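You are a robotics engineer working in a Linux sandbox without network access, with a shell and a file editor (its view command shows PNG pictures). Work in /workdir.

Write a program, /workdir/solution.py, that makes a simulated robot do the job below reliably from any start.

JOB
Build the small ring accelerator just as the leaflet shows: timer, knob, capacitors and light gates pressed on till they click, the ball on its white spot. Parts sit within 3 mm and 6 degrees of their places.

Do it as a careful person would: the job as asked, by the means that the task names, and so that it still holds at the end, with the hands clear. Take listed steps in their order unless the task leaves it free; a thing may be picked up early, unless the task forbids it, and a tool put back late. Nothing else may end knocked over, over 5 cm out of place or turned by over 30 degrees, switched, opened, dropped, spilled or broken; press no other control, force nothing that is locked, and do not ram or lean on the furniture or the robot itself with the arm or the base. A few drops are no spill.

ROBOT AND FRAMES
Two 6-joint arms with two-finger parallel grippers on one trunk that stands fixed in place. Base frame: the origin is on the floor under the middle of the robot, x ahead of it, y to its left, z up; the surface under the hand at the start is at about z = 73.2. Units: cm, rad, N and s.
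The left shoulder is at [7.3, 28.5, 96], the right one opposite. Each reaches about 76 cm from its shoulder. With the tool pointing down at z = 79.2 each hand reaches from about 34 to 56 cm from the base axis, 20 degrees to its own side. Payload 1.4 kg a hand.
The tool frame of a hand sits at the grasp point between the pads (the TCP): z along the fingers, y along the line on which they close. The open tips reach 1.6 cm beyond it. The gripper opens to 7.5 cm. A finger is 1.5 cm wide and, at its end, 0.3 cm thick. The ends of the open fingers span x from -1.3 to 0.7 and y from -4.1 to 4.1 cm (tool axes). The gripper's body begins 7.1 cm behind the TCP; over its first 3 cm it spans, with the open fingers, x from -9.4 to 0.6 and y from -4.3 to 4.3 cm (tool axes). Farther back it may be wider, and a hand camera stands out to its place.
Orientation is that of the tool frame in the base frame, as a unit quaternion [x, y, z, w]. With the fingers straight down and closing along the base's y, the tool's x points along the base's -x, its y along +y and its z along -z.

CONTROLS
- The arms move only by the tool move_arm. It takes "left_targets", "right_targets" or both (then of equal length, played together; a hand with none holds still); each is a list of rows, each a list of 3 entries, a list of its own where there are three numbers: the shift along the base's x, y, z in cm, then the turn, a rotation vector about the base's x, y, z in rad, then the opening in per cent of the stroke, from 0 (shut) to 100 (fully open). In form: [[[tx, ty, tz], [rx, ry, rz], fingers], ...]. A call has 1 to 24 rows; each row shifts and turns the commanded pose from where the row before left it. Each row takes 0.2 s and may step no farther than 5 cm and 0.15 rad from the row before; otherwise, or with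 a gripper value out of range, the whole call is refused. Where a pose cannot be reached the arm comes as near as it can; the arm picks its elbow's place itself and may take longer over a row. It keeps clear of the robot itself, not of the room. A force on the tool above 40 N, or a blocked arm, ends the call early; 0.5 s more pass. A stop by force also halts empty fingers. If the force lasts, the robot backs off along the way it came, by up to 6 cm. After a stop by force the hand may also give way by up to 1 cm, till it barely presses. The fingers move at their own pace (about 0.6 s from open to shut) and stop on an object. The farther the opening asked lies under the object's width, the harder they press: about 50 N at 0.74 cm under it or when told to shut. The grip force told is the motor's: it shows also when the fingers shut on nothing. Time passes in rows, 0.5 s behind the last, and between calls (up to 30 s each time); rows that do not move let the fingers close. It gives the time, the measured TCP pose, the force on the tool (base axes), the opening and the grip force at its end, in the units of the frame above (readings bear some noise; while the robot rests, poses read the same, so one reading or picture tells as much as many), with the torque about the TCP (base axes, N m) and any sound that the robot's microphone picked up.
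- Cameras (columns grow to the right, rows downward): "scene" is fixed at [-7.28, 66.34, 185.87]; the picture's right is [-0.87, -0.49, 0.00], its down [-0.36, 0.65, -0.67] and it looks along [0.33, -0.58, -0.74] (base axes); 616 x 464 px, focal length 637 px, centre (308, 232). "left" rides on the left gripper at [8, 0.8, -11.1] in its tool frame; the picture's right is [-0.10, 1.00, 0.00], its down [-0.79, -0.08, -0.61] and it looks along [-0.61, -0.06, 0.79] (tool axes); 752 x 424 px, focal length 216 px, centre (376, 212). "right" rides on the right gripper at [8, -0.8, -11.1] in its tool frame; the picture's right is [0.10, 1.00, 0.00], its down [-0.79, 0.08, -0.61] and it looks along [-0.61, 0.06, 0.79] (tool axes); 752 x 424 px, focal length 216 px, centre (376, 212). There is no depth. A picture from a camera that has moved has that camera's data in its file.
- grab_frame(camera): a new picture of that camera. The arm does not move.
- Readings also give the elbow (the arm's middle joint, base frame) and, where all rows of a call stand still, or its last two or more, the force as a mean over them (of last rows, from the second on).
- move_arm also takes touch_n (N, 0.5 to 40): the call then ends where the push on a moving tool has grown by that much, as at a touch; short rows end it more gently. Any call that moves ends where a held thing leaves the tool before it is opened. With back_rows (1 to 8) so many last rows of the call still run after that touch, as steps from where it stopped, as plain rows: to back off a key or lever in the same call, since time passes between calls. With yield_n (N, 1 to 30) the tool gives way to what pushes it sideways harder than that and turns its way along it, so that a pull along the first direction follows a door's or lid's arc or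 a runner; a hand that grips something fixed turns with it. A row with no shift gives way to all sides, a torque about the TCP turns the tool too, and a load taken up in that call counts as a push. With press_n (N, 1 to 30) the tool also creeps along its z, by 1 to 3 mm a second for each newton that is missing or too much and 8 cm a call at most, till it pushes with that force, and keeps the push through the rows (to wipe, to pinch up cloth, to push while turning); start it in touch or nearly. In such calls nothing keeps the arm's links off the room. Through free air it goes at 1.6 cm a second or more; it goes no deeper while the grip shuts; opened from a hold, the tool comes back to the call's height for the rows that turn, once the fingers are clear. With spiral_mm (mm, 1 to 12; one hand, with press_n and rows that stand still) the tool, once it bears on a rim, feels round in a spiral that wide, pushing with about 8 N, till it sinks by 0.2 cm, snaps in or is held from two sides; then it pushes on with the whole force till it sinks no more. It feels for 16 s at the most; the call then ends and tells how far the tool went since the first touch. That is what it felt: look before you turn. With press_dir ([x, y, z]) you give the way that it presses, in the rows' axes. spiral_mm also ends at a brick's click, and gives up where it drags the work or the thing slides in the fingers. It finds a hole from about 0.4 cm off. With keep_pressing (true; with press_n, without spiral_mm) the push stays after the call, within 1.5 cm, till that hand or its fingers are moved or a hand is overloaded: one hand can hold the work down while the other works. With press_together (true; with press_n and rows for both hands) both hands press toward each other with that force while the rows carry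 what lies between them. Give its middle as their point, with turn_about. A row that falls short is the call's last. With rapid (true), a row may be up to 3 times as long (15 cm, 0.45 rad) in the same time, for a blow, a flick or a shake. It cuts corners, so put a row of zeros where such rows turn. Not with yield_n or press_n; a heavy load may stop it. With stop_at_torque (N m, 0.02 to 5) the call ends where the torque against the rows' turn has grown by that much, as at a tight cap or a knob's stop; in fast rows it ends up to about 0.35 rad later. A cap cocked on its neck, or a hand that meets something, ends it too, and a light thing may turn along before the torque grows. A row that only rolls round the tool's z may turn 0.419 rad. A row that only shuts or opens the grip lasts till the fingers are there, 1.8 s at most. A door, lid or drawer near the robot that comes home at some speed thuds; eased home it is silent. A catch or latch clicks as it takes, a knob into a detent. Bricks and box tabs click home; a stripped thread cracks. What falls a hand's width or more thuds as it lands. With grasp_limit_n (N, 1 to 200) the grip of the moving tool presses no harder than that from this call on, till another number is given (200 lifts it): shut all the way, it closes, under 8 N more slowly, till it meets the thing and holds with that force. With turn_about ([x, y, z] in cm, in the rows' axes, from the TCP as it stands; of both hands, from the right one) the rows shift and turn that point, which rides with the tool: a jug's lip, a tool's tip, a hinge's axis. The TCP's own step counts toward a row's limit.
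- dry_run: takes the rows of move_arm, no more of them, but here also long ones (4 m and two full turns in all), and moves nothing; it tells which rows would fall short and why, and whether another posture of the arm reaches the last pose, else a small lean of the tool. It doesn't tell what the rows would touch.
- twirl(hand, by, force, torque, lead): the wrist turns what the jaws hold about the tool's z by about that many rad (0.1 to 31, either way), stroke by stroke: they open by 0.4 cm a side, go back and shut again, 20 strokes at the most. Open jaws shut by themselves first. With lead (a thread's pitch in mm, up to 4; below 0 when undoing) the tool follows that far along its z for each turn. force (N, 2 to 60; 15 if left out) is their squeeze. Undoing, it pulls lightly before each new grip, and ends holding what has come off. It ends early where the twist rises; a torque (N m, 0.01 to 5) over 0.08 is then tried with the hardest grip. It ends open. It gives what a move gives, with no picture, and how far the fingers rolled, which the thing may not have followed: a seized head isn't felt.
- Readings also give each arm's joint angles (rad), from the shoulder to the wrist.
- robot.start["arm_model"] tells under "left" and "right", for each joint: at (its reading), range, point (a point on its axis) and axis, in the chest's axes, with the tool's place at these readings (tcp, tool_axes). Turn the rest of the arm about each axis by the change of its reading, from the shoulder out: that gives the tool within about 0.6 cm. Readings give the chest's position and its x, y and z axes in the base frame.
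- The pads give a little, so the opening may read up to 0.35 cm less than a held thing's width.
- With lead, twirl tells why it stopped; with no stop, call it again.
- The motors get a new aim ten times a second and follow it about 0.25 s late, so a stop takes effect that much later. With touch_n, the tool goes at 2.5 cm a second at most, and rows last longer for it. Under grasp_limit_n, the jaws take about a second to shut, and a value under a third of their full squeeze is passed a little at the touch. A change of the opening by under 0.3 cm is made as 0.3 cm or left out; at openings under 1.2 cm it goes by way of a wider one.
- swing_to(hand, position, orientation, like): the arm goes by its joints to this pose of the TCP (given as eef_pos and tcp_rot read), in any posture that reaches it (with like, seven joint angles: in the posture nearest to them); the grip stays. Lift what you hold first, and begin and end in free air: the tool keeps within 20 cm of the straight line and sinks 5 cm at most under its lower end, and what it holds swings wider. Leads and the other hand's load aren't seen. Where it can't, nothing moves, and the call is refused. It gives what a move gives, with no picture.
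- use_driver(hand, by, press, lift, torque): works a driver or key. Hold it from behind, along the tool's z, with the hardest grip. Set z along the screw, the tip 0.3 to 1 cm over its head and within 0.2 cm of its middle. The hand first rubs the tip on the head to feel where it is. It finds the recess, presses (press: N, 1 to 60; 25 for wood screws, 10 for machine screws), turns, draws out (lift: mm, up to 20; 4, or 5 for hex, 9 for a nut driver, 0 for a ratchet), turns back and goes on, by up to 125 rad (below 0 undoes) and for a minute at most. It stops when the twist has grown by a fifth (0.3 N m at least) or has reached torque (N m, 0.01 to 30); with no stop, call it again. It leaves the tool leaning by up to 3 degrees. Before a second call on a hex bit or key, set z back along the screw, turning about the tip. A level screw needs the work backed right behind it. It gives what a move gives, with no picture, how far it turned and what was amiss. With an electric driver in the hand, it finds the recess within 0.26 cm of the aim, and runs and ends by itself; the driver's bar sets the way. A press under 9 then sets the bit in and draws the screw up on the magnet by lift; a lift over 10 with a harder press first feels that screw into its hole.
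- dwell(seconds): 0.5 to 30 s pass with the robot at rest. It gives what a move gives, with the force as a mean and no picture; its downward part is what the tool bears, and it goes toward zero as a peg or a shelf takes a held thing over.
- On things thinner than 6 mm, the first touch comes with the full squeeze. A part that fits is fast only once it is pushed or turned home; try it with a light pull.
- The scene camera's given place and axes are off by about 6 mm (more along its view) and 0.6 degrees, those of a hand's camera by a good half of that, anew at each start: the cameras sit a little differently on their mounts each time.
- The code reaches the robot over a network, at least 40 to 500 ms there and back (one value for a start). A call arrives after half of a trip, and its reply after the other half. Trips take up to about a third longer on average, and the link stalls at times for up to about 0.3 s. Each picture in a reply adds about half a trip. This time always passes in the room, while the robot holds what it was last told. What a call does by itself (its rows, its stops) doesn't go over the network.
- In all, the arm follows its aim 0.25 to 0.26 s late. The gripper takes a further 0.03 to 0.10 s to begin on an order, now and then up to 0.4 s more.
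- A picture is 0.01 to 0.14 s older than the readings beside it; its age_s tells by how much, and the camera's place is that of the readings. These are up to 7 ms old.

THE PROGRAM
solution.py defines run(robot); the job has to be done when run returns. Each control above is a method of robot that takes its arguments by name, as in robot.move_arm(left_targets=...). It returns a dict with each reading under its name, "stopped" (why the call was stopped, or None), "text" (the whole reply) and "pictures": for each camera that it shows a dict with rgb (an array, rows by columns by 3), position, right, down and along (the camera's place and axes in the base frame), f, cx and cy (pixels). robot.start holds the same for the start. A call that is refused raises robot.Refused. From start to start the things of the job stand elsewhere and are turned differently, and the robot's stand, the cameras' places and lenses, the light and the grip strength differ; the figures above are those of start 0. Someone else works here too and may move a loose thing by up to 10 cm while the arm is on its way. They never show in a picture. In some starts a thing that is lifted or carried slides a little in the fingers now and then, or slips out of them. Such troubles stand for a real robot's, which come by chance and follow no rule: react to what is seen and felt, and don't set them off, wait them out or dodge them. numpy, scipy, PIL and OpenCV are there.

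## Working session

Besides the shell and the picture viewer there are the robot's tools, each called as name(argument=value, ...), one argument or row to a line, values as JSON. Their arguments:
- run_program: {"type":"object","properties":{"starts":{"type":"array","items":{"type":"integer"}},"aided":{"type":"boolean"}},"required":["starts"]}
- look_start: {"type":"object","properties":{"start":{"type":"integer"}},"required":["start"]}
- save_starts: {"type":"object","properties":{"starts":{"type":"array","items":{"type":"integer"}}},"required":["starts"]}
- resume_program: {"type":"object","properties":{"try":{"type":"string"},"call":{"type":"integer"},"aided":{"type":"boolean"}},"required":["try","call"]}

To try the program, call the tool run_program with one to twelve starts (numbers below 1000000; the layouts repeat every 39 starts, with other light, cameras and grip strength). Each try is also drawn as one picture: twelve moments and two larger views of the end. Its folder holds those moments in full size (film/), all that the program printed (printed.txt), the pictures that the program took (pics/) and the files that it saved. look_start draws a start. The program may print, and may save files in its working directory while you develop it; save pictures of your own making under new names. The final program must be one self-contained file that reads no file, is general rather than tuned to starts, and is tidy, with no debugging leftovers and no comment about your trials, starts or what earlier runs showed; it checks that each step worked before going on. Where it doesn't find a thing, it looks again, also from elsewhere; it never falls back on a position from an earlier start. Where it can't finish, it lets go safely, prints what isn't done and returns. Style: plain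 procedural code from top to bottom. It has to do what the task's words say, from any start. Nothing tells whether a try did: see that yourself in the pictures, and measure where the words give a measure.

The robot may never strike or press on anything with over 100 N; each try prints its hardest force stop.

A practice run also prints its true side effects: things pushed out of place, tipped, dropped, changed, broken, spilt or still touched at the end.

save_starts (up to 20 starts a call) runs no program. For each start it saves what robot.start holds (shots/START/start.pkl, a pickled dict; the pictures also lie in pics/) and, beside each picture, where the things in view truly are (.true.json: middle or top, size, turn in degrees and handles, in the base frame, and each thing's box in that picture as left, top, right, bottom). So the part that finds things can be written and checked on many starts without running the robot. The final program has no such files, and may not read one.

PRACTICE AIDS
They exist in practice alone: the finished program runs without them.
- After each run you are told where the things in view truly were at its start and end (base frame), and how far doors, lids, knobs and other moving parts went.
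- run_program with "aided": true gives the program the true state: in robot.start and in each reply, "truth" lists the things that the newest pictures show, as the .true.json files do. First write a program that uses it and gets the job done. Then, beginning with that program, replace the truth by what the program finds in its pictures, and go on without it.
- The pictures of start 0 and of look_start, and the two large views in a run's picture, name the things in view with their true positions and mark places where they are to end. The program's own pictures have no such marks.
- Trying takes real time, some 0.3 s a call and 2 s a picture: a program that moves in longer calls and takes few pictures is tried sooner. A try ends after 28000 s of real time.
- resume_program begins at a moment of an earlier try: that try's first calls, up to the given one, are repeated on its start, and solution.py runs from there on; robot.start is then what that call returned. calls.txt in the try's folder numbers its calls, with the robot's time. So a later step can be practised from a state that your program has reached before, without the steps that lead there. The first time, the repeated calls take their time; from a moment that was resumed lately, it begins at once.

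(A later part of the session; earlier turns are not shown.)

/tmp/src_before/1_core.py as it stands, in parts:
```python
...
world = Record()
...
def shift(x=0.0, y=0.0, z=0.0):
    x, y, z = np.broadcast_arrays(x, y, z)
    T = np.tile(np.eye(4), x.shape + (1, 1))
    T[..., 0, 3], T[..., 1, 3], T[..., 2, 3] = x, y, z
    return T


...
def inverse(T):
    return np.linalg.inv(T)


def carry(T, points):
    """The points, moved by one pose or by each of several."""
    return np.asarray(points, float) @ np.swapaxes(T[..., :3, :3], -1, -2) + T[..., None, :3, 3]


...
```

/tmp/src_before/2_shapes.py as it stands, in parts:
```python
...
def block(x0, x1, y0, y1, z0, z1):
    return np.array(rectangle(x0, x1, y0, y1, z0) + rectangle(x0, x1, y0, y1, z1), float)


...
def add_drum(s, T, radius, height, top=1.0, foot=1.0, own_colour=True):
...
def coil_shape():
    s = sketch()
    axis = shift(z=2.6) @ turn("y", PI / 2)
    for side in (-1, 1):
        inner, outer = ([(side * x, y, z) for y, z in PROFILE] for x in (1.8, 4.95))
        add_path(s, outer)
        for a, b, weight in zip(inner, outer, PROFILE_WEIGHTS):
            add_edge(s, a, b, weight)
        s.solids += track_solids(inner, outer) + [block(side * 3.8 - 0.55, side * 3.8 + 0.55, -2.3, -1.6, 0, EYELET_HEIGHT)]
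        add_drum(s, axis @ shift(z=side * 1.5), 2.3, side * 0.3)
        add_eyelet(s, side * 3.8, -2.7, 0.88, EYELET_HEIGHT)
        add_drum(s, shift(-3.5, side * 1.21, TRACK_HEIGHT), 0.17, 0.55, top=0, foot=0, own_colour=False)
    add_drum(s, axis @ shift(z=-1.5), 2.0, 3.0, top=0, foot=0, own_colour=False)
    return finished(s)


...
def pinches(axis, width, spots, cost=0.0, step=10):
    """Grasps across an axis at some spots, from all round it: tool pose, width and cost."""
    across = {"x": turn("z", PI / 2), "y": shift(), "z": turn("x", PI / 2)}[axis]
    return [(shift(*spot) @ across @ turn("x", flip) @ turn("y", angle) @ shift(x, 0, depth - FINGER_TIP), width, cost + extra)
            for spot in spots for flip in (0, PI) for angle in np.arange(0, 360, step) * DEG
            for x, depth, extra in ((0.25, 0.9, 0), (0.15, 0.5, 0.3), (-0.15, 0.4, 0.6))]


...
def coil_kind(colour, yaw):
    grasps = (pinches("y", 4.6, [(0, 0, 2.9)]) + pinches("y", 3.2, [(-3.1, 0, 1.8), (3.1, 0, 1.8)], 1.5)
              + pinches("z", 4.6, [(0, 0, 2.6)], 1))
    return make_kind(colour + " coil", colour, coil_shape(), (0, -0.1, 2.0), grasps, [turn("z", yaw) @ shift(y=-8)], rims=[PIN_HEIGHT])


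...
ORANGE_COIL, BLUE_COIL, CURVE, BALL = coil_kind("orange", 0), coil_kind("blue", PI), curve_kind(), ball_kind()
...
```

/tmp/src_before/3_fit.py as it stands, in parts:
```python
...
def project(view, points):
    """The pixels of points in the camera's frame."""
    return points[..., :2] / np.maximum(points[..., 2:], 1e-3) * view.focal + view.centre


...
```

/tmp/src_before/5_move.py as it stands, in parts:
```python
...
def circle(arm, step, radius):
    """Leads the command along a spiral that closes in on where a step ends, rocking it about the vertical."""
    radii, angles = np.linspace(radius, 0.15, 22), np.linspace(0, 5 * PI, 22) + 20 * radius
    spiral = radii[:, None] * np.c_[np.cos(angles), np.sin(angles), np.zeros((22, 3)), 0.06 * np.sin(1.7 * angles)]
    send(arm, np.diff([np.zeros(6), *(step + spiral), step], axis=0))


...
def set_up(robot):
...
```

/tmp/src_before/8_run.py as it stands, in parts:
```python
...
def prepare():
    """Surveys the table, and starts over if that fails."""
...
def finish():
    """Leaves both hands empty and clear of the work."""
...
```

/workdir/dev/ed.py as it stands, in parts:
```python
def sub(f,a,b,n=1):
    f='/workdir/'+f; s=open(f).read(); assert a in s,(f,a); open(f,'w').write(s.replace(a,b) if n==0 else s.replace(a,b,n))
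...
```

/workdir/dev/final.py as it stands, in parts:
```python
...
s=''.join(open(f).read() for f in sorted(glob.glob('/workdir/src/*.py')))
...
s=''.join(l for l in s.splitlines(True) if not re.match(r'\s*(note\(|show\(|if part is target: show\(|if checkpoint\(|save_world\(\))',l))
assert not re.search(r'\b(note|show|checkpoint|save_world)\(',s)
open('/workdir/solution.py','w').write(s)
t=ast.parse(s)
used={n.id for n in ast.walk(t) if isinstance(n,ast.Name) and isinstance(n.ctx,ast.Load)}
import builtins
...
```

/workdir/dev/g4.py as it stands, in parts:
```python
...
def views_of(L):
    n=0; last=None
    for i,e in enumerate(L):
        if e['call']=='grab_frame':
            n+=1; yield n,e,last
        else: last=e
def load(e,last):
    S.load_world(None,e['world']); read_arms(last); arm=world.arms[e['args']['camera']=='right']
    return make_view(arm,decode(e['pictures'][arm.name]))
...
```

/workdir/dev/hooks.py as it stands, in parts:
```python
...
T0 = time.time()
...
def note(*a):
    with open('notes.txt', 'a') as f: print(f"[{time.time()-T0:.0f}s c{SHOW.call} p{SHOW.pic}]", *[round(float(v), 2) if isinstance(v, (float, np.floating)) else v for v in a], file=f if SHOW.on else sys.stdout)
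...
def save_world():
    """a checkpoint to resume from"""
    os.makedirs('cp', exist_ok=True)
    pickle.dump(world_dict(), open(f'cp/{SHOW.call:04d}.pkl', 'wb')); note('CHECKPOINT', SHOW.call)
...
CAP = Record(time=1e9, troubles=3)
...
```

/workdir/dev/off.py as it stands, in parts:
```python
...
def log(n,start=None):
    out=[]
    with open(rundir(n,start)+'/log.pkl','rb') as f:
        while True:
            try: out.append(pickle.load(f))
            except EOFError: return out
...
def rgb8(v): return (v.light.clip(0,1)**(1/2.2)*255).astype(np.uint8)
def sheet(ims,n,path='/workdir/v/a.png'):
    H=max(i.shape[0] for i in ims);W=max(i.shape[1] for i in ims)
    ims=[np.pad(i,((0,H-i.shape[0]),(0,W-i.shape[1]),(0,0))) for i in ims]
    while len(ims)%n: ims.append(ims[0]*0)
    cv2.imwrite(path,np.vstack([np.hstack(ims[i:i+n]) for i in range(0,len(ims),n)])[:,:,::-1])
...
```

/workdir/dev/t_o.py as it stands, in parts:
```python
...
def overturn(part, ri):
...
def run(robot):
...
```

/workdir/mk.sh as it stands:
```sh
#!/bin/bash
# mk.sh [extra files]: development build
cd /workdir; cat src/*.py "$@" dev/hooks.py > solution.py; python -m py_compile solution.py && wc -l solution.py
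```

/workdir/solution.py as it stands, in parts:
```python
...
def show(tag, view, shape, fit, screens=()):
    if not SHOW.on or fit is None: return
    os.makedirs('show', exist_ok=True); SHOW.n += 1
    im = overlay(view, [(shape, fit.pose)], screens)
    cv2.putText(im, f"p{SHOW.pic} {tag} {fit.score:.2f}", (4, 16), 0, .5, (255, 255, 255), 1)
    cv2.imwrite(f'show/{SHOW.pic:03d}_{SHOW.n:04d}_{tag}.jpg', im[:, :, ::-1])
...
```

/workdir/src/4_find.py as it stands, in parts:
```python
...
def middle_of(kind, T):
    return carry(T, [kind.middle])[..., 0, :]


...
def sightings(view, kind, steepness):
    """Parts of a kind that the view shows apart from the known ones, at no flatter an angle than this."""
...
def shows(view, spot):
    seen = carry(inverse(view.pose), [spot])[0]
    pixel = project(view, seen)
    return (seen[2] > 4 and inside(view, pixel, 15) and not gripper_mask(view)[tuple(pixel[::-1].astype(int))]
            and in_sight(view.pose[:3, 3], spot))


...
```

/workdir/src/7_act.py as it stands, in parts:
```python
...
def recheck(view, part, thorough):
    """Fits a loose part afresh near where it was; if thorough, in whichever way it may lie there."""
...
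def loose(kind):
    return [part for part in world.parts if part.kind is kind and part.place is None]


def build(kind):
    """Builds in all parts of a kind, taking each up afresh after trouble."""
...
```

View /workdir/v/a.png

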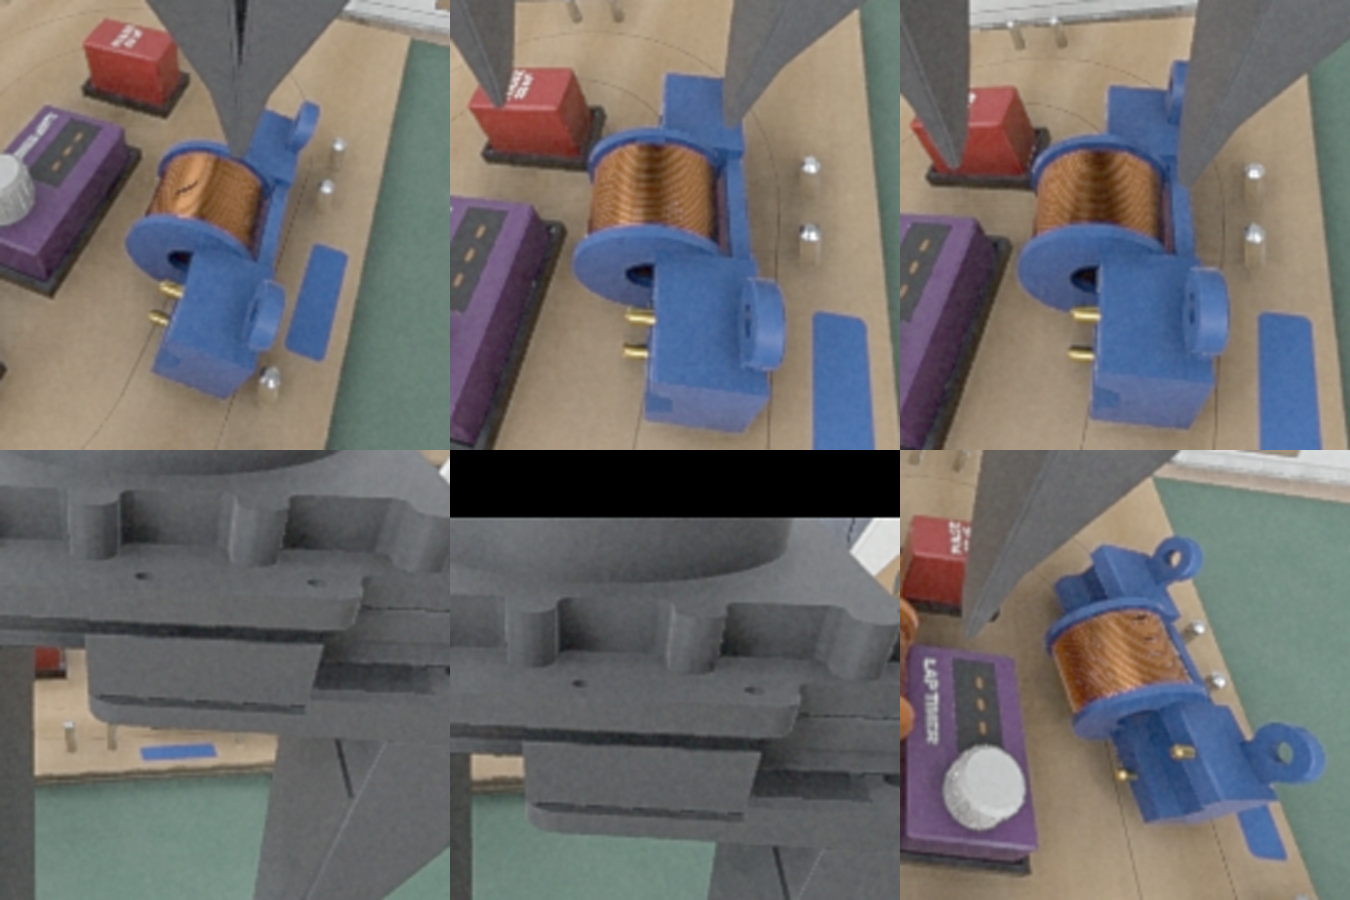

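```bash
cd /workdir; cat dev/t_o.py; cat dev/g2.py; grep -n "^TRACK_HEIGHT\|TRACK_HEIGHT =\|^PROFILE" src/2_shapes.py; cd dev; cat > g6.py <<'E'
from g4 import *
L=log(34,2); ims=[]
for n,e,last in views_of(L):
    if n in (70,75,76,62,63,64):
        v=load(e,last); world.upset.add(BLUE_COIL.name); part=loose(BLUE_COIL)[0]
        if part.pose is None: part.pose=sightings(v,BLUE_COIL,.5)[0].pose if n==70 else None
        if part.pose is None or not shows(v,middle_of(BLUE_COIL,part.pose)): continue
        T=inverse(v.pose)@recheck(v,part,True).pose
        px=project(v,carry(T,[(0,-1,1)]))[0].astype(int)
        im=np.pad(rgb8(v),((200,200),(200,200),(0,0)))[px[1]+155:px[1]+245,px[0]+155:px[0]+245]
        im=cv2.resize((255*(im/255.)**.6).astype(np.uint8),None,fx=5,fy=5,interpolation=cv2.INTER_CUBIC)
        for sy in (-1,1):
          for w,c in ((1.6,(255,0,0)),(2.0,(0,255,0)),(2.3,(255,255,0))):
            for z in (0,0.4):
                for p in (project(v,carry(T,[(x,sy*w,z) for x in np.linspace(-1.8,1.8,5)]))-(px-45)+.5)*5: cv2.circle(im,tuple(p.astype(int).tolist()),1,c,-1)
        ims.append(im[::-1,::-1])
sheet(ims,3)
E
python g6.py
```

```text
def truth_of(name):
    return [(t['centre'], round(t.get('tilt', 0))) for t in getattr(SHOW, 'truth', None) or [] if name.split()[-1] in t['name']]


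def overturn(part, ri):
    global overturned
    kind, keep = part.kind, overturned
    world.upset.add(kind.name)
    for _ in range(9):
        try:
            seek_nearby()
            if part.pose is None: return
            overturned = lambda p: True
            rest, poses = kind.rests[ri], []
            for T in stops_for(kind, rest, relief_levels(part))[::2][:14]:
                for ang in (0, 22, -22):
                    L = turn('y', ang * DEG) @ rest
                    L = shift(z=-carry(L, np.concatenate(kind.shape.solids))[:, 2].min()) @ L
                    poses.append(inverse(board_pose()) @ T @ inverse(rest) @ L)
            clicks, kind.clicks = kind.clicks, False
            move = plan_move(part, poses)
            overturned, kind.clicks = keep, clicks
            if move is None: note("SLID no plan to overturn"); return
            note("MOVE overturn", kind.name, move.arm.name, part.pose[2, :3], (move.end @ move.twin)[2, :3], move.cost, move.place is not None)
            approach(move); take(move); set_down(move.arm, move.end @ move.twin)
            if move.place is not None:
                note("SLID overturned", kind.name, part.pose[:3, 3])
                part.stops = 0
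                lose(part, part.pose); seek_nearby()
                note("SLID refound", part.pose is not None and part.pose[2], truth_of(kind.name))
                return
        except Trouble as trouble:
            note("TROUBLE", trouble)
            for arm in world.arms: recover(arm)


def run(robot):
    CAP.time, CAP.troubles = 1500, 8
    set_up(robot)
    prepare()
    save_world()
    build(TIMER)
    overturn(loose(KNOB)[0], 3)
    build(KNOB)
    build(ORANGE_COIL); build(BLUE_COIL)
    overturn(loose(GATE)[0], 3)
    build(GATE)
    clip = [c for c in loose(CLIP) if c.pose is not None][0]
    overturn(clip, 3 if START % 2 else 1)
    for _ in range(8):
        try:
            seek_nearby()
            if clip.pose is None: note("SLID clip lost"); break
            move = plan_move(clip, CLIP.places)
            if move and move.place is not None:
                approach(move); take(move); note("SLID clip ready", truth_of('clip')); break
            advance(clip)
        except Trouble as trouble:
            note("TROUBLE", trouble)
            for arm in world.arms: recover(arm)
    finish()
    note("MISSING", [part.kind.name for part in world.parts if part.kind in (KNOB, GATE) and part.place is None])
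from g1 import *
built_world(sorted(glob.glob('/workdir/runs/030_start30/cp/*'))[0])
for kind in (KNOB,):
  built_world(sorted(glob.glob('/workdir/runs/030_start30/cp/*'))[0])
  g=[p for p in world.parts if p.kind is kind][-1]; assign(g,None)
  if kind is TIMER: assign([p for p in world.parts if p.kind is KNOB][0],None)
  world.upset.add(kind.name)
  for ri,rest in enumerate(kind.rests):
    out=[]
    for yaw in (20,110):
        g.pose=shift(40,-32,MAT_TOP)@turn('z',yaw*DEG)@rest; g.blame=0
        t=time.time(); m=plan_move(g,free_places(kind)); out.append(m and (m.arm.name[0],float(m.width),round(float(m.cost),1),(m.end@m.twin)[2,:3].round(2),round(time.time()-t)))
    print(kind.name,rest[2].round(2),out,flush=True)
120:PROFILE = [(-1.6, 0), (-1.6, TRACK_HEIGHT), (-0.78, TRACK_HEIGHT), (-0.44, 1.92),
122:PROFILE_WEIGHTS = (0.5, 1, 1, 0.5, 0.5, 1, 1, 0.5)
```

View /workdir/v/a.png

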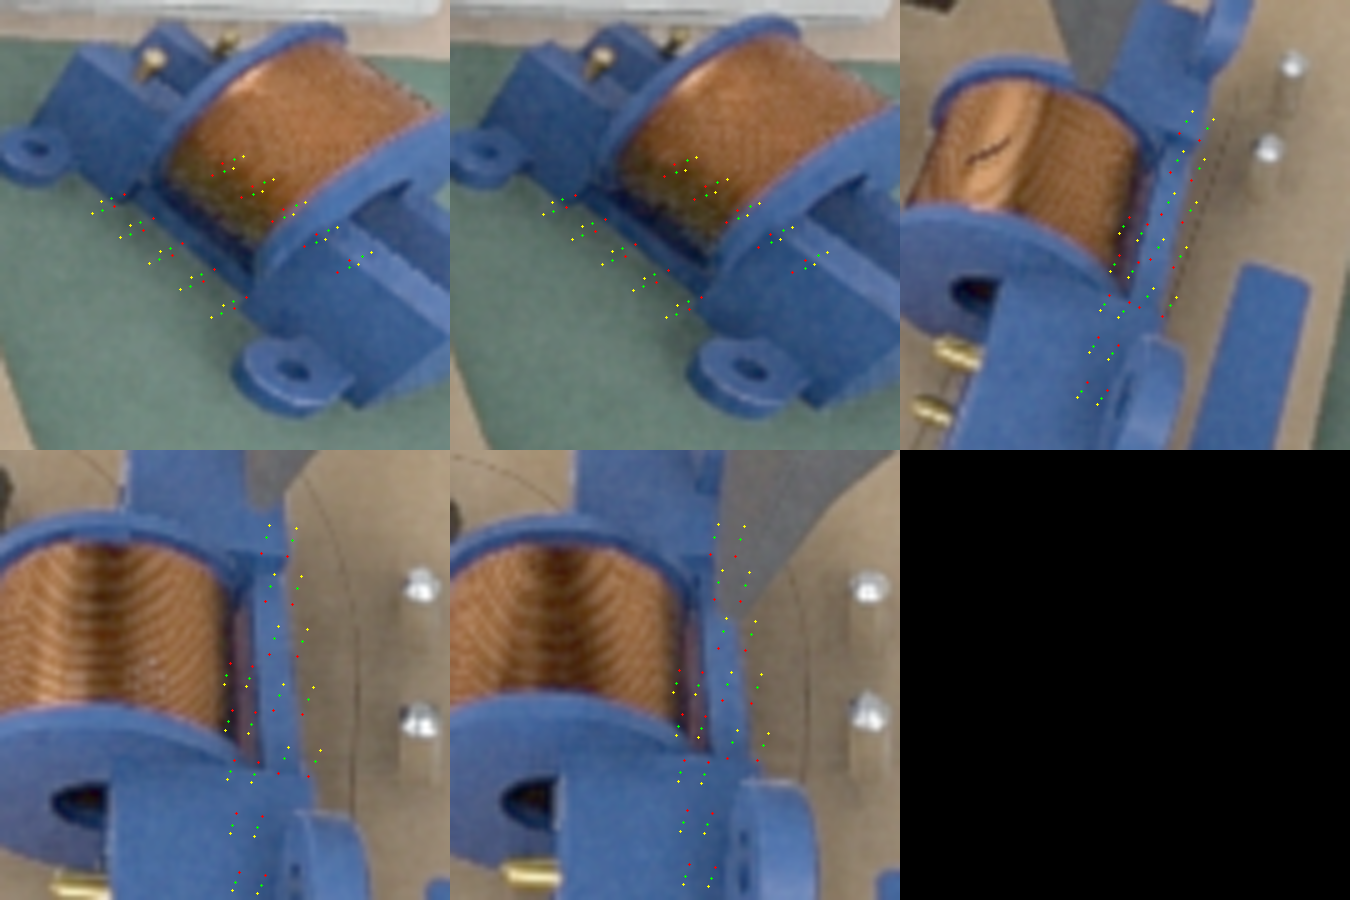

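```bash
cd /workdir; cat > dev/e1.py <<'E'
from ed import *
sub('src/2_shapes.py','''    add_drum(s, axis @ shift(z=-1.5), 2.0, 3.0, top=0, foot=0, own_colour=False)
''','''    add_drum(s, axis @ shift(z=-1.5), 2.0, 3.0, top=0, foot=0, own_colour=False)
    s.solids.append(block(-1.8, 1.8, -1.5, 1.5, 0, 0.45))
''')
sub('src/2_shapes.py','''              + pinches("z", 4.6, [(0, 0, 2.6)], 1))''','''              + pinches("x", 3.6, [(0, 0, 3.7)], 5) + pinches("z", 4.9, [(0, 0, 2.45)], 7))''')
E
cd dev; python e1.py; cd ..; ./mk.sh dev/t_e.py; cd dev; sed -i 's/for kind in (KNOB,):/for kind in (BLUE_COIL,CURVE):/' g2.py; python g2.py; grep -ah "MOVE [a-z]* coil" ../runs/0[23]*/notes.txt | sed -E 's/.*\] ([0-9.]+) [0-9.]+ to .* (True|False) ([0-9.]+) .*/\1 \2 \3/' | awk '{printf "%s %s %d\n",$1,$2,$3}' | sort | uniq -c
```

```text
2826 solution.py
blue coil [0. 0. 1. 0.] [('r', 4.6, 3.7, array([0., 0., 1.]), 0), ('r', 4.6, 5.4, array([0., 0., 1.]), 2)]
blue coil [-1.    0.    0.    4.95] [('r', 4.6, 5.3, array([0., 0., 1.]), 5), ('r', 4.6, 7.1, array([-0.42,  0.  ,  0.91]), 5)]
blue coil [ 0.   -0.97  0.26  1.54] [('r', 3.6, 10.2, array([0., 0., 1.]), 5), ('r', 3.6, 12.0, array([0., 0., 1.]), 5)]
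blue coil [ 0.    0.26 -0.97  4.73] [None, None]
blue coil [1.   0.   0.   4.95] [('l', 4.6, 5.3, array([0., 0., 1.]), 4), ('r', 4.6, 7.2, array([0., 0., 1.]), 4)]
blue coil [ 0.    0.89 -0.45  3.46] [('r', 4.9, 18.6, array([-1.,  0.,  0.]), 4), ('r', 4.9, 18.3, array([-1.,  0.,  0.]), 5)]
track curve [0. 0. 1. 0.] [('r', 3.2, 0.6, array([0., 0., 1.]), 0), ('r', 3.2, 0.6, array([0., 0., 1.]), 0)]
track curve [-1.    0.05  0.    1.6 ] [None, None]
track curve [1.   0.   0.   3.44] [None, None]
track curve [ 0.    0.   -1.    2.57] [None, None]
track curve [1.   0.   0.   3.44] [None, None]
track curve [1.   0.   0.   3.44] [None, None]
      1 4.6 False 11
      1 4.6 False 13
      1 4.6 False 16
      1 4.6 False 19
      1 4.6 False 21
      1 4.6 False 26
     12 4.6 False 3
      2 4.6 False 4
      3 4.6 False 6
      1 4.6 False 8
      1 4.6 False 9
    110 4.6 True 0
      9 4.6 True 1
      1 4.6 True 2
      3 4.6 True 3
      1 4.6 True 4
```

```bash
cd /workdir; python - <<'E'
s=open('dev/t_o.py').read()
s=s[:s.index('def run(robot)')].replace("for ang in (0, 22, -22):","for ang in (0,):")+'''def run(robot):
    CAP.time, CAP.troubles = 500, 5
    set_up(robot)
    prepare()
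    save_world()
    overturn(loose(BLUE_COIL)[0], 2)
    build(BLUE_COIL)
    if time.time() - T0 < 330:
        overturn(loose(ORANGE_COIL)[0], 5)
        build(ORANGE_COIL)
    finish()
    note("MISSING", [part.kind.name for part in world.parts if part.kind in (BLUE_COIL, ORANGE_COIL) and part.place is None])
'''
open('dev/t_o2.py','w').write(s)
E
./mk.sh dev/t_o2.py
```

```text
2831 solution.py
```

run_program(
  starts=[5,19],
  aided=true,
)

```text
start 5: the program ran to its end; ended at 252 s after 188 calls; force stops 0; side effects: none; picture: runs/035_start5/film.png
truly, at the start (base frame, cm): ring board middle [46.2, -19.5, 74.7], turned -90.0 degrees; track curve middle [30.4, 14.4, 74.5], turned 169.0 degrees; track curve middle [40.7, 8.8, 74.5], turned 0.0 degrees; track curve middle [52.7, 15.0, 74.5], turned -92.0 degrees; track curve middle [68.0, 15.7, 74.4], turned -3.0 degrees; orange coil stage middle [46.3, -47.6, 75.6], turned -170.0 degrees; blue coil stage middle [32.5, -45.0, 75.6], turned 85.0 degrees; lock clip middle [35.1, 28.3, 74.9], turned -76.0 degrees; lock clip middle [53.1, 25.8, 74.9], turned 179.0 degrees; lock clip middle [60.0, 22.1, 74.9], turned -138.0 degrees; lock clip middle [41.6, 23.3, 74.9], turned -92.0 degrees; lock clip middle [48.0, 31.8, 74.8], turned -131.0 degrees; lock clip middle [50.6, 4.2, 74.9], turned -36.0 degrees; running ball middle [60.3, -55.2, 73.9], turned 40.0 degrees; light gate middle [65.3, -57.5, 73.9], turned -9.0 degrees; light gate middle [68.6, -64.3, 73.7], turned -32.0 degrees
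truly, at the end (base frame, cm): ring board middle [46.2, -19.5, 74.7], turned -90.0 degrees; track curve middle [30.4, 14.4, 74.5], turned 169.0 degrees; track curve middle [40.7, 8.8, 74.5], turned 0.0 degrees; track curve middle [52.7, 15.0, 74.5], turned -92.0 degrees; track curve middle [68.0, 15.7, 74.4], turned -3.0 degrees; orange coil stage middle [37.5, -19.4, 76.7], turned -90.0 degrees; blue coil stage middle [54.8, -19.5, 76.7], turned 90.0 degrees; lock clip middle [35.1, 28.3, 74.9], turned -76.0 degrees; lock clip middle [53.1, 25.8, 74.9], turned 179.0 degrees; lock clip middle [60.0, 22.1, 74.9], turned -138.0 degrees; lock clip middle [41.6, 23.3, 74.9], turned -92.0 degrees; lock clip middle [48.0, 31.8, 74.8], turned -131.0 degrees; lock clip middle [50.6, 4.2, 74.9], turned -36.0 degrees; running ball middle [60.3, -55.2, 73.9], turned 40.0 degrees; light gate middle [65.3, -57.5, 73.9], turned -9.0 degrees; light gate middle [68.6, -64.3, 73.7], turned -32.0 degrees

start 19: the program ran to its end; ended at 268 s after 145 calls; force stops 0; side effects: none; picture: runs/035_start19/film.png
truly, at the start (base frame, cm): ring board middle [33.4, -29.7, 74.7], turned -91.0 degrees; track curve middle [24.2, 1.2, 74.5], turned -170.0 degrees; track curve middle [51.1, 23.2, 74.4], turned 161.0 degrees; track curve middle [38.4, -3.8, 74.5], turned -54.0 degrees; track curve middle [57.6, 5.6, 74.4], turned -173.0 degrees; orange coil stage middle [39.3, -55.8, 75.6], turned -81.0 degrees; blue coil stage middle [24.3, -56.1, 75.6], turned -169.0 degrees; lock clip middle [28.7, 19.4, 74.9], turned 132.0 degrees; lock clip middle [43.1, 6.6, 74.9], turned 67.0 degrees; lock clip middle [19.8, 13.9, 74.9], turned 26.0 degrees; lock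 clip middle [52.5, -8.3, 74.9], turned -10.0 degrees; lock clip middle [32.6, 6.3, 74.9], turned 38.0 degrees; lock clip middle [31.9, 11.8, 74.9], turned -67.0 degrees; running ball middle [31.8, -64.4, 73.9], turned -140.0 degrees; light gate middle [58.4, -78.1, 73.7], turned 131.0 degrees; light gate middle [50.5, -43.7, 73.9], turned -21.0 degrees
truly, at the end (base frame, cm): ring board middle [33.4, -29.7, 74.7], turned -91.0 degrees; track curve middle [24.2, 1.2, 74.5], turned -170.0 degrees; track curve middle [51.1, 23.2, 74.4], turned 161.0 degrees; track curve middle [38.4, -3.8, 74.5], turned -54.0 degrees; track curve middle [57.6, 5.6, 74.4], turned -173.0 degrees; orange coil stage middle [24.7, -29.5, 76.7], turned -91.0 degrees; blue coil stage middle [42.1, -29.9, 76.7], turned 89.0 degrees; lock clip middle [28.7, 19.4, 74.9], turned 132.0 degrees; lock clip middle [43.1, 6.6, 74.9], turned 67.0 degrees; lock clip middle [19.8, 13.9, 74.9], turned 26.0 degrees; lock clip middle [52.5, -8.3, 74.9], turned -10.0 degrees; lock clip middle [32.6, 6.3, 74.9], turned 38.0 degrees; lock clip middle [31.9, 11.8, 74.9], turned -67.0 degrees; running ball middle [31.8, -64.4, 73.9], turned -140.0 degrees; light gate middle [58.4, -78.1, 73.7], turned 131.0 degrees; light gate middle [50.5, -43.7, 73.9], turned -21.0 degrees
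```

```bash
cd /workdir; for s in 5 19; do echo == $s; grep -a "MOVE\|SLID\|TROUBLE\|shut\|recheck .* coil True" runs/035_start$s/notes.txt | sed -E 's/ +/ /g' | cut -c1-160; done
```

```text
== 5
[108s c53 p24] MOVE overturn blue coil right [ 0. -0. 1.] [0. 0. 1.] 8.91 False
[113s c55 p25] recheck blue coil True 0.89 0.77 [-0.04 -0.6 0.04 0.04 0.1 -0.35]
[119s c60 p26] shut 4.41 51.9 [-0.85 0.01 -0.48 0.09 -0.08 0.3 ]
[138s c73 p27] MOVE overturn blue coil right [0. 0. 1.] [ 0. -0.97 0.26] 5.91 True
[145s c75 p28] recheck blue coil True 0.83 0.71 [-0.13 1.67 -0.4 0.27 0.11 -0.08]
[152s c80 p29] shut 3.59 51.6 [-0.12 1.4 1.12 -0.3 0.49 0.36]
[176s c93 p30] SLID overturned blue coil [28.16 -4.96 74.74]
[179s c95 p31] SLID refound [ 0.07 -0.96 0.25 74.81] [([46.3, -47.6, 75.6], 0), ([30.3, -4.8, 76.0], 75)]
[182s c95 p31] MOVE blue coil right [29.98 -4.85 75.41] 3.6 1.0 to [ 35.9 -58.8 73.2] False 8.83 [-0.43 -0.05 -0.9 ]
[188s c97 p32] recheck blue coil True 0.84 0.67 [ 0.1 -1.71 -0.6 4.02 -0.83 0.82]
[193s c102 p33] shut 3.59 52.3 [ 0.46 -0.77 -0.43 -0.18 0.12 0.23]
[212s c115 p34] MOVE blue coil right [ 36.13 -59.55 75.2 ] 4.6 1.0 to [ 54.04 -19.89 74.2 ] True 0.44 [-0.17 0. -0.98]
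[216s c117 p35] recheck blue coil True 0.91 0.7 [-0.25 1.58 -0.23 -0.16 0.24 0.37]
[224s c124 p36] shut 4.41 51.6 [-0.03 -0.71 0.68 -0.06 -0.02 0.31]
[260s c152 p39] SLID no plan to overturn
[260s c152 p39] MOVE orange coil right [ 45.9 -48.57 75.24] 4.6 1.0 to [ 38.01 -19.76 74.2 ] True 0.52 [-0.17 -0.04 -0.99]
[267s c154 p40] recheck orange coil True 0.84 0.76 [-0.25 -0.23 -0.3 0.31 0.59 0.18]
[277s c165 p41] shut 4.41 52.0 [-0.29 0.72 -0.87 0.01 -0.11 -0.42]
== 19
[119s c51 p23] MOVE overturn blue coil right [-0. 0.01 1. ] [ 0. -0.97 0.26] 6.12 True
[129s c53 p24] recheck blue coil True 0.87 0.75 [ 1.08 -0.04 0.1 -0.04 0.23 -0.02]
[136s c58 p25] shut 3.57 56.0 [ 0.9 -0.03 -0.34 -0.07 -0.09 -0.21]
[141s c59 p25] TROUBLE the arm has not arrived: stopped in row 14 (right hand): the held thing left the tool; the commanded pose is now the measured one
[151s c63 p26] MOVE overturn blue coil right [-0. 0. 1.] [ 0. -0.97 0.26] 6.11 True
[163s c65 p27] recheck blue coil True 0.84 0.77 [-0.55 -0.96 0.26 0.68 0.07 -0.41]
[172s c70 p28] shut 3.57 56.1 [-0.1 2.29 -0.47 -0.15 0.52 0.15]
[195s c83 p29] SLID overturned blue coil [ 28.64 -56.35 74.74]
[200s c85 p30] SLID refound [ 0. -0.97 0.24 74.77] [([39.3, -55.8, 75.6], 0), ([26.9, -56.7, 76.0], 75)]
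[200s c85 p30] MOVE blue coil right [ 26.76 -56.47 75.35] 3.6 1.0 to [ 40.9 -29.71 74.2 ] True 5.98 [ 0.83 0.01 -0.56]
[205s c87 p31] recheck blue coil True 0.81 0.77 [ 1.05 0.52 0.69 0. 0.98 -0.27]
[211s c92 p32] shut 3.57 56.0 [ 0.6 -0.46 -2.31 -0.18 -0.03 0.1 ]
[251s c111 p35] SLID no plan to overturn
[251s c111 p35] MOVE orange coil right [ 39.54 -55.53 75.22] 4.6 1.0 to [ 24.91 -29.42 74.2 ] True 0.43 [-0.02 0.17 -0.99]
[258s c113 p36] recheck orange coil True 0.82 0.79 [ 0.16 1.68 -0.11 0.21 0.28 -0.25]
[267s c119 p37] shut 4.41 56.2 [-0.85 2.83 -1.66 0.21 -0.3 -0.14]
```

```bash
cd /workdir; cp -r src v/src_run36; python dev/final.py; python -m pyflakes solution.py 2>/dev/null | head; grep -c "note(\|show(\|checkpoint\|save_world\|open(" solution.py; wc -l solution.py; diff v/final_run31.py solution.py | grep '^>' | cut -c1-150 | head -130; cp solution.py v/final_run36.py
```

```text
undefined set()
unused top {'run'}
2656 lines; over 130: 7 over 140: 0 max 137
0
2656 solution.py
>     s.solids.append(block(-1.8, 1.8, -1.5, 1.5, 0, 0.45))
>               + pinches("x", 3.6, [(0, 0, 3.7)], 5) + pinches("z", 4.9, [(0, 0, 2.45)], 7))
> KNOB = make_kind("knob", "pale", knob_shape(), (0, 0, 0.85),
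>                  pinches("y", 1.94, [(0, 0, 1.1)]) + pinches("y", 1.94, [(0, 0, 0.5)], 4) + pinches("z", 1.7, [(0, 0, 0.85)], 1),
>            "table": ((0.07, 0.3), (-0.27, -0.06), (-1.2, 1)), "tinted": ((-0.13, 0.18), (-0.25, 0.09), (-1.6, 1))}
>         around = np.linspace(-kind.radius, kind.radius, 15)
>         level = np.ptp(heights_of(world.built, board_pose(), *np.meshgrid(x + around, y + around))) < 0.1
>         height, tilt = (0.15, 0.8 * DEG) if level and on_board(x, y) else (0.7, 12 * DEG)
>     if kind is KNOB and T is not None and (view.pose @ T)[2, 3] < BOARD_TOP + 2 and on_board(*(view.pose @ T)[:2, 3], 1):
>         # Lying on the board, its shaded side is tinted brown.
>         mask |= colour_mask(view, "tinted")
>     # The knob's silhouette is much the same whichever way it lies, so its edges count for more.
>     fit.merit = fit.match + (0.9 if kind is KNOB else 0.4) * fit.score + 0.06 * lamp_vote(view, kind, fit.pose)
> def best_turns(view, kind, rest, evidence, pixel, reach, level=None):
>     """The poses in which a part in this rest best fits the colour at a pixel, on the ground or at a level above it."""
>     x, y, _ = point_under(view, pixel, (level or MAT_TOP) + middle_of(kind, rest)[2])
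>     if level and not on_board(x, y):
>         return []
>     yaws = np.arange(0, 360 / (len(kind.twins) if abs(rest[2, 2]) > 0.9 else 1), 15) * DEG
>     poses = shift(x, y, level or ground_height(x, y)) @ turn("z", yaws) @ rest
>     matches, slides = zip(*(likeness(view, kind, inverse(view.pose) @ T, evidence, reach) for T in poses))
>     best = matches >= np.maximum(np.roll(matches, 1), np.roll(matches, -1)).clip(0.35)
>     return [(matches[k], slid(view, kind, poses[k], slides[k])) for k in np.flatnonzero(best)]
> 
> 
> def piled_turns(view, kind, rests, evidence, pixel, reach):
>     """The same for a dropped part, which may have come to lie on top of the built ones."""
>     tries = [guess for rest, level in itertools.product(rests, BOARD_TOP + np.arange(0, 4, 1.3))
>              for guess in best_turns(view, kind, rest, evidence, pixel, reach, level)]
>     heights = world.fixed.copy()
>     raise_relief(heights, world.built, board_pose())
>     return [(match, T) for match, T in tries if abs(headroom(heights, carry(T, kind.shape.points))) < 0.8]
> 
> 
>     found, upset = [], kind.name in world.upset
>     for unusual, rests in enumerate((kind.rests[:kind.usual_rests], kind.rests[kind.usual_rests:] if any_rest else [])):
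>         grounded = [guess for rest in rests for guess in best_turns(view, kind, rest, evidence, pixel, reach)]
>         piled = piled_turns(view, kind, rests, evidence, pixel, reach) if upset and kind is not BALL else []
>         for tries, handicap in ((grounded, 0), (piled, 0.03)):
>             for _, T in sorted(tries, key=lambda guess: -guess[0])[:5]:
>                 found.append(fit_resting(view, kind, T, evidence, screens))
>                 found[-1].merit -= handicap + 0.05 * unusual
>         if found and max(fit.match for fit in found) > 0.8 and not upset:
>         # Of a curve that lies on other curves, only scraps stand out.
>         least = 0.06 if kind is CURVE and kind.name in world.upset else 0.25
>         if least < area / size ** 2 < 12 and in_sight(view.pose[:3, 3], spot):
> def is_taken(place):
>     return any(part.place is place for part in world.parts)
> 
> 
>                 known = [middle_of(other.kind, other.pose) for other in world.parts if other.pose is not None]
>                 known += [middle_of(kind, board_pose() @ place) for place in kind.places if is_taken(place)]
>                 if all(norm(spot - middle) > 1.5 for spot in known):
> STOP_COST, TIPPING_COST = 3.0, 2.0
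> def overturned(part):
>     usual = part.kind.rests[:part.kind.usual_rests] @ part.kind.twins[:, None]
>     return (usual[..., 2, :3] @ part.pose[2, :3]).max() < 0.8
> 
> 
> def leanings(kind, rest):
>     """Poses on an edge from which a part, once let go, is sure to tip over into this rest."""
>     poses = []
>     for axis, side in itertools.product("xy", (-1, 1)):
>         T, steeper = turn(axis, side * np.array([25, 33]) * DEG) @ rest
>         if rest_pose(kind.shape, kind.middle, -steeper[2, :3])[2, :3] @ rest[2, :3] > 0.99:
>             poses.append(shift(z=-carry(T, np.concatenate(kind.shape.solids))[:, 2].min()) @ T)
>     return poses
> 
> 
>     return [place for place in kind.places if not is_taken(place)]
>         landings = []
>             flat = len(landings) + np.arange(len(stops))
>             for release in [rest] + (leanings(kind, rest) if places and overturned(part) else []):
>                 viable = viable_grasps(kind, shift(30, 0, MAT_TOP) @ release, "stop")
>                 poses = [T @ inverse(rest) @ release for T in stops]
>                 tables += [grasp_costs(kind, T, levels, "stop", viable=viable) for T in poses]
>                 ends += poses
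>                 landings += list(flat)
>         direct, fees = totals[:-1], stop_cost + TIPPING_COST * (landings != np.arange(len(landings)))
>             totals = np.concatenate([direct, at_stops + (fees + onward[landings])[:, None, None], totals[-1:]])
>     rests = [rest @ twin for rest in kind.rests for twin in kind.twins if twin[2, 2] > 0.999]
>     rest = max(rests, key=lambda rest: rest[2, :3] @ T[2, :3])
>         pixel = project(view, middle_of(kind, back @ fit.pose) if fit.match > 0.7 else middle)
>         other = search_part(view, kind, evidence, pixel, reach, screens, fit.match < 0.62 or kind.name in world.upset)
>     if overturned(part):
>             least = max((0.5 if fit.score > 0.6 else 0.58) - 0.03 * part.failures, 0.43) if part is target else 0.72
>             if fit.match > least and fit.score > 0.42:
>                 if part.kind is KNOB and fit.match > 0.75 and fit.score > 0.5:
>                     part.misses = 0
```

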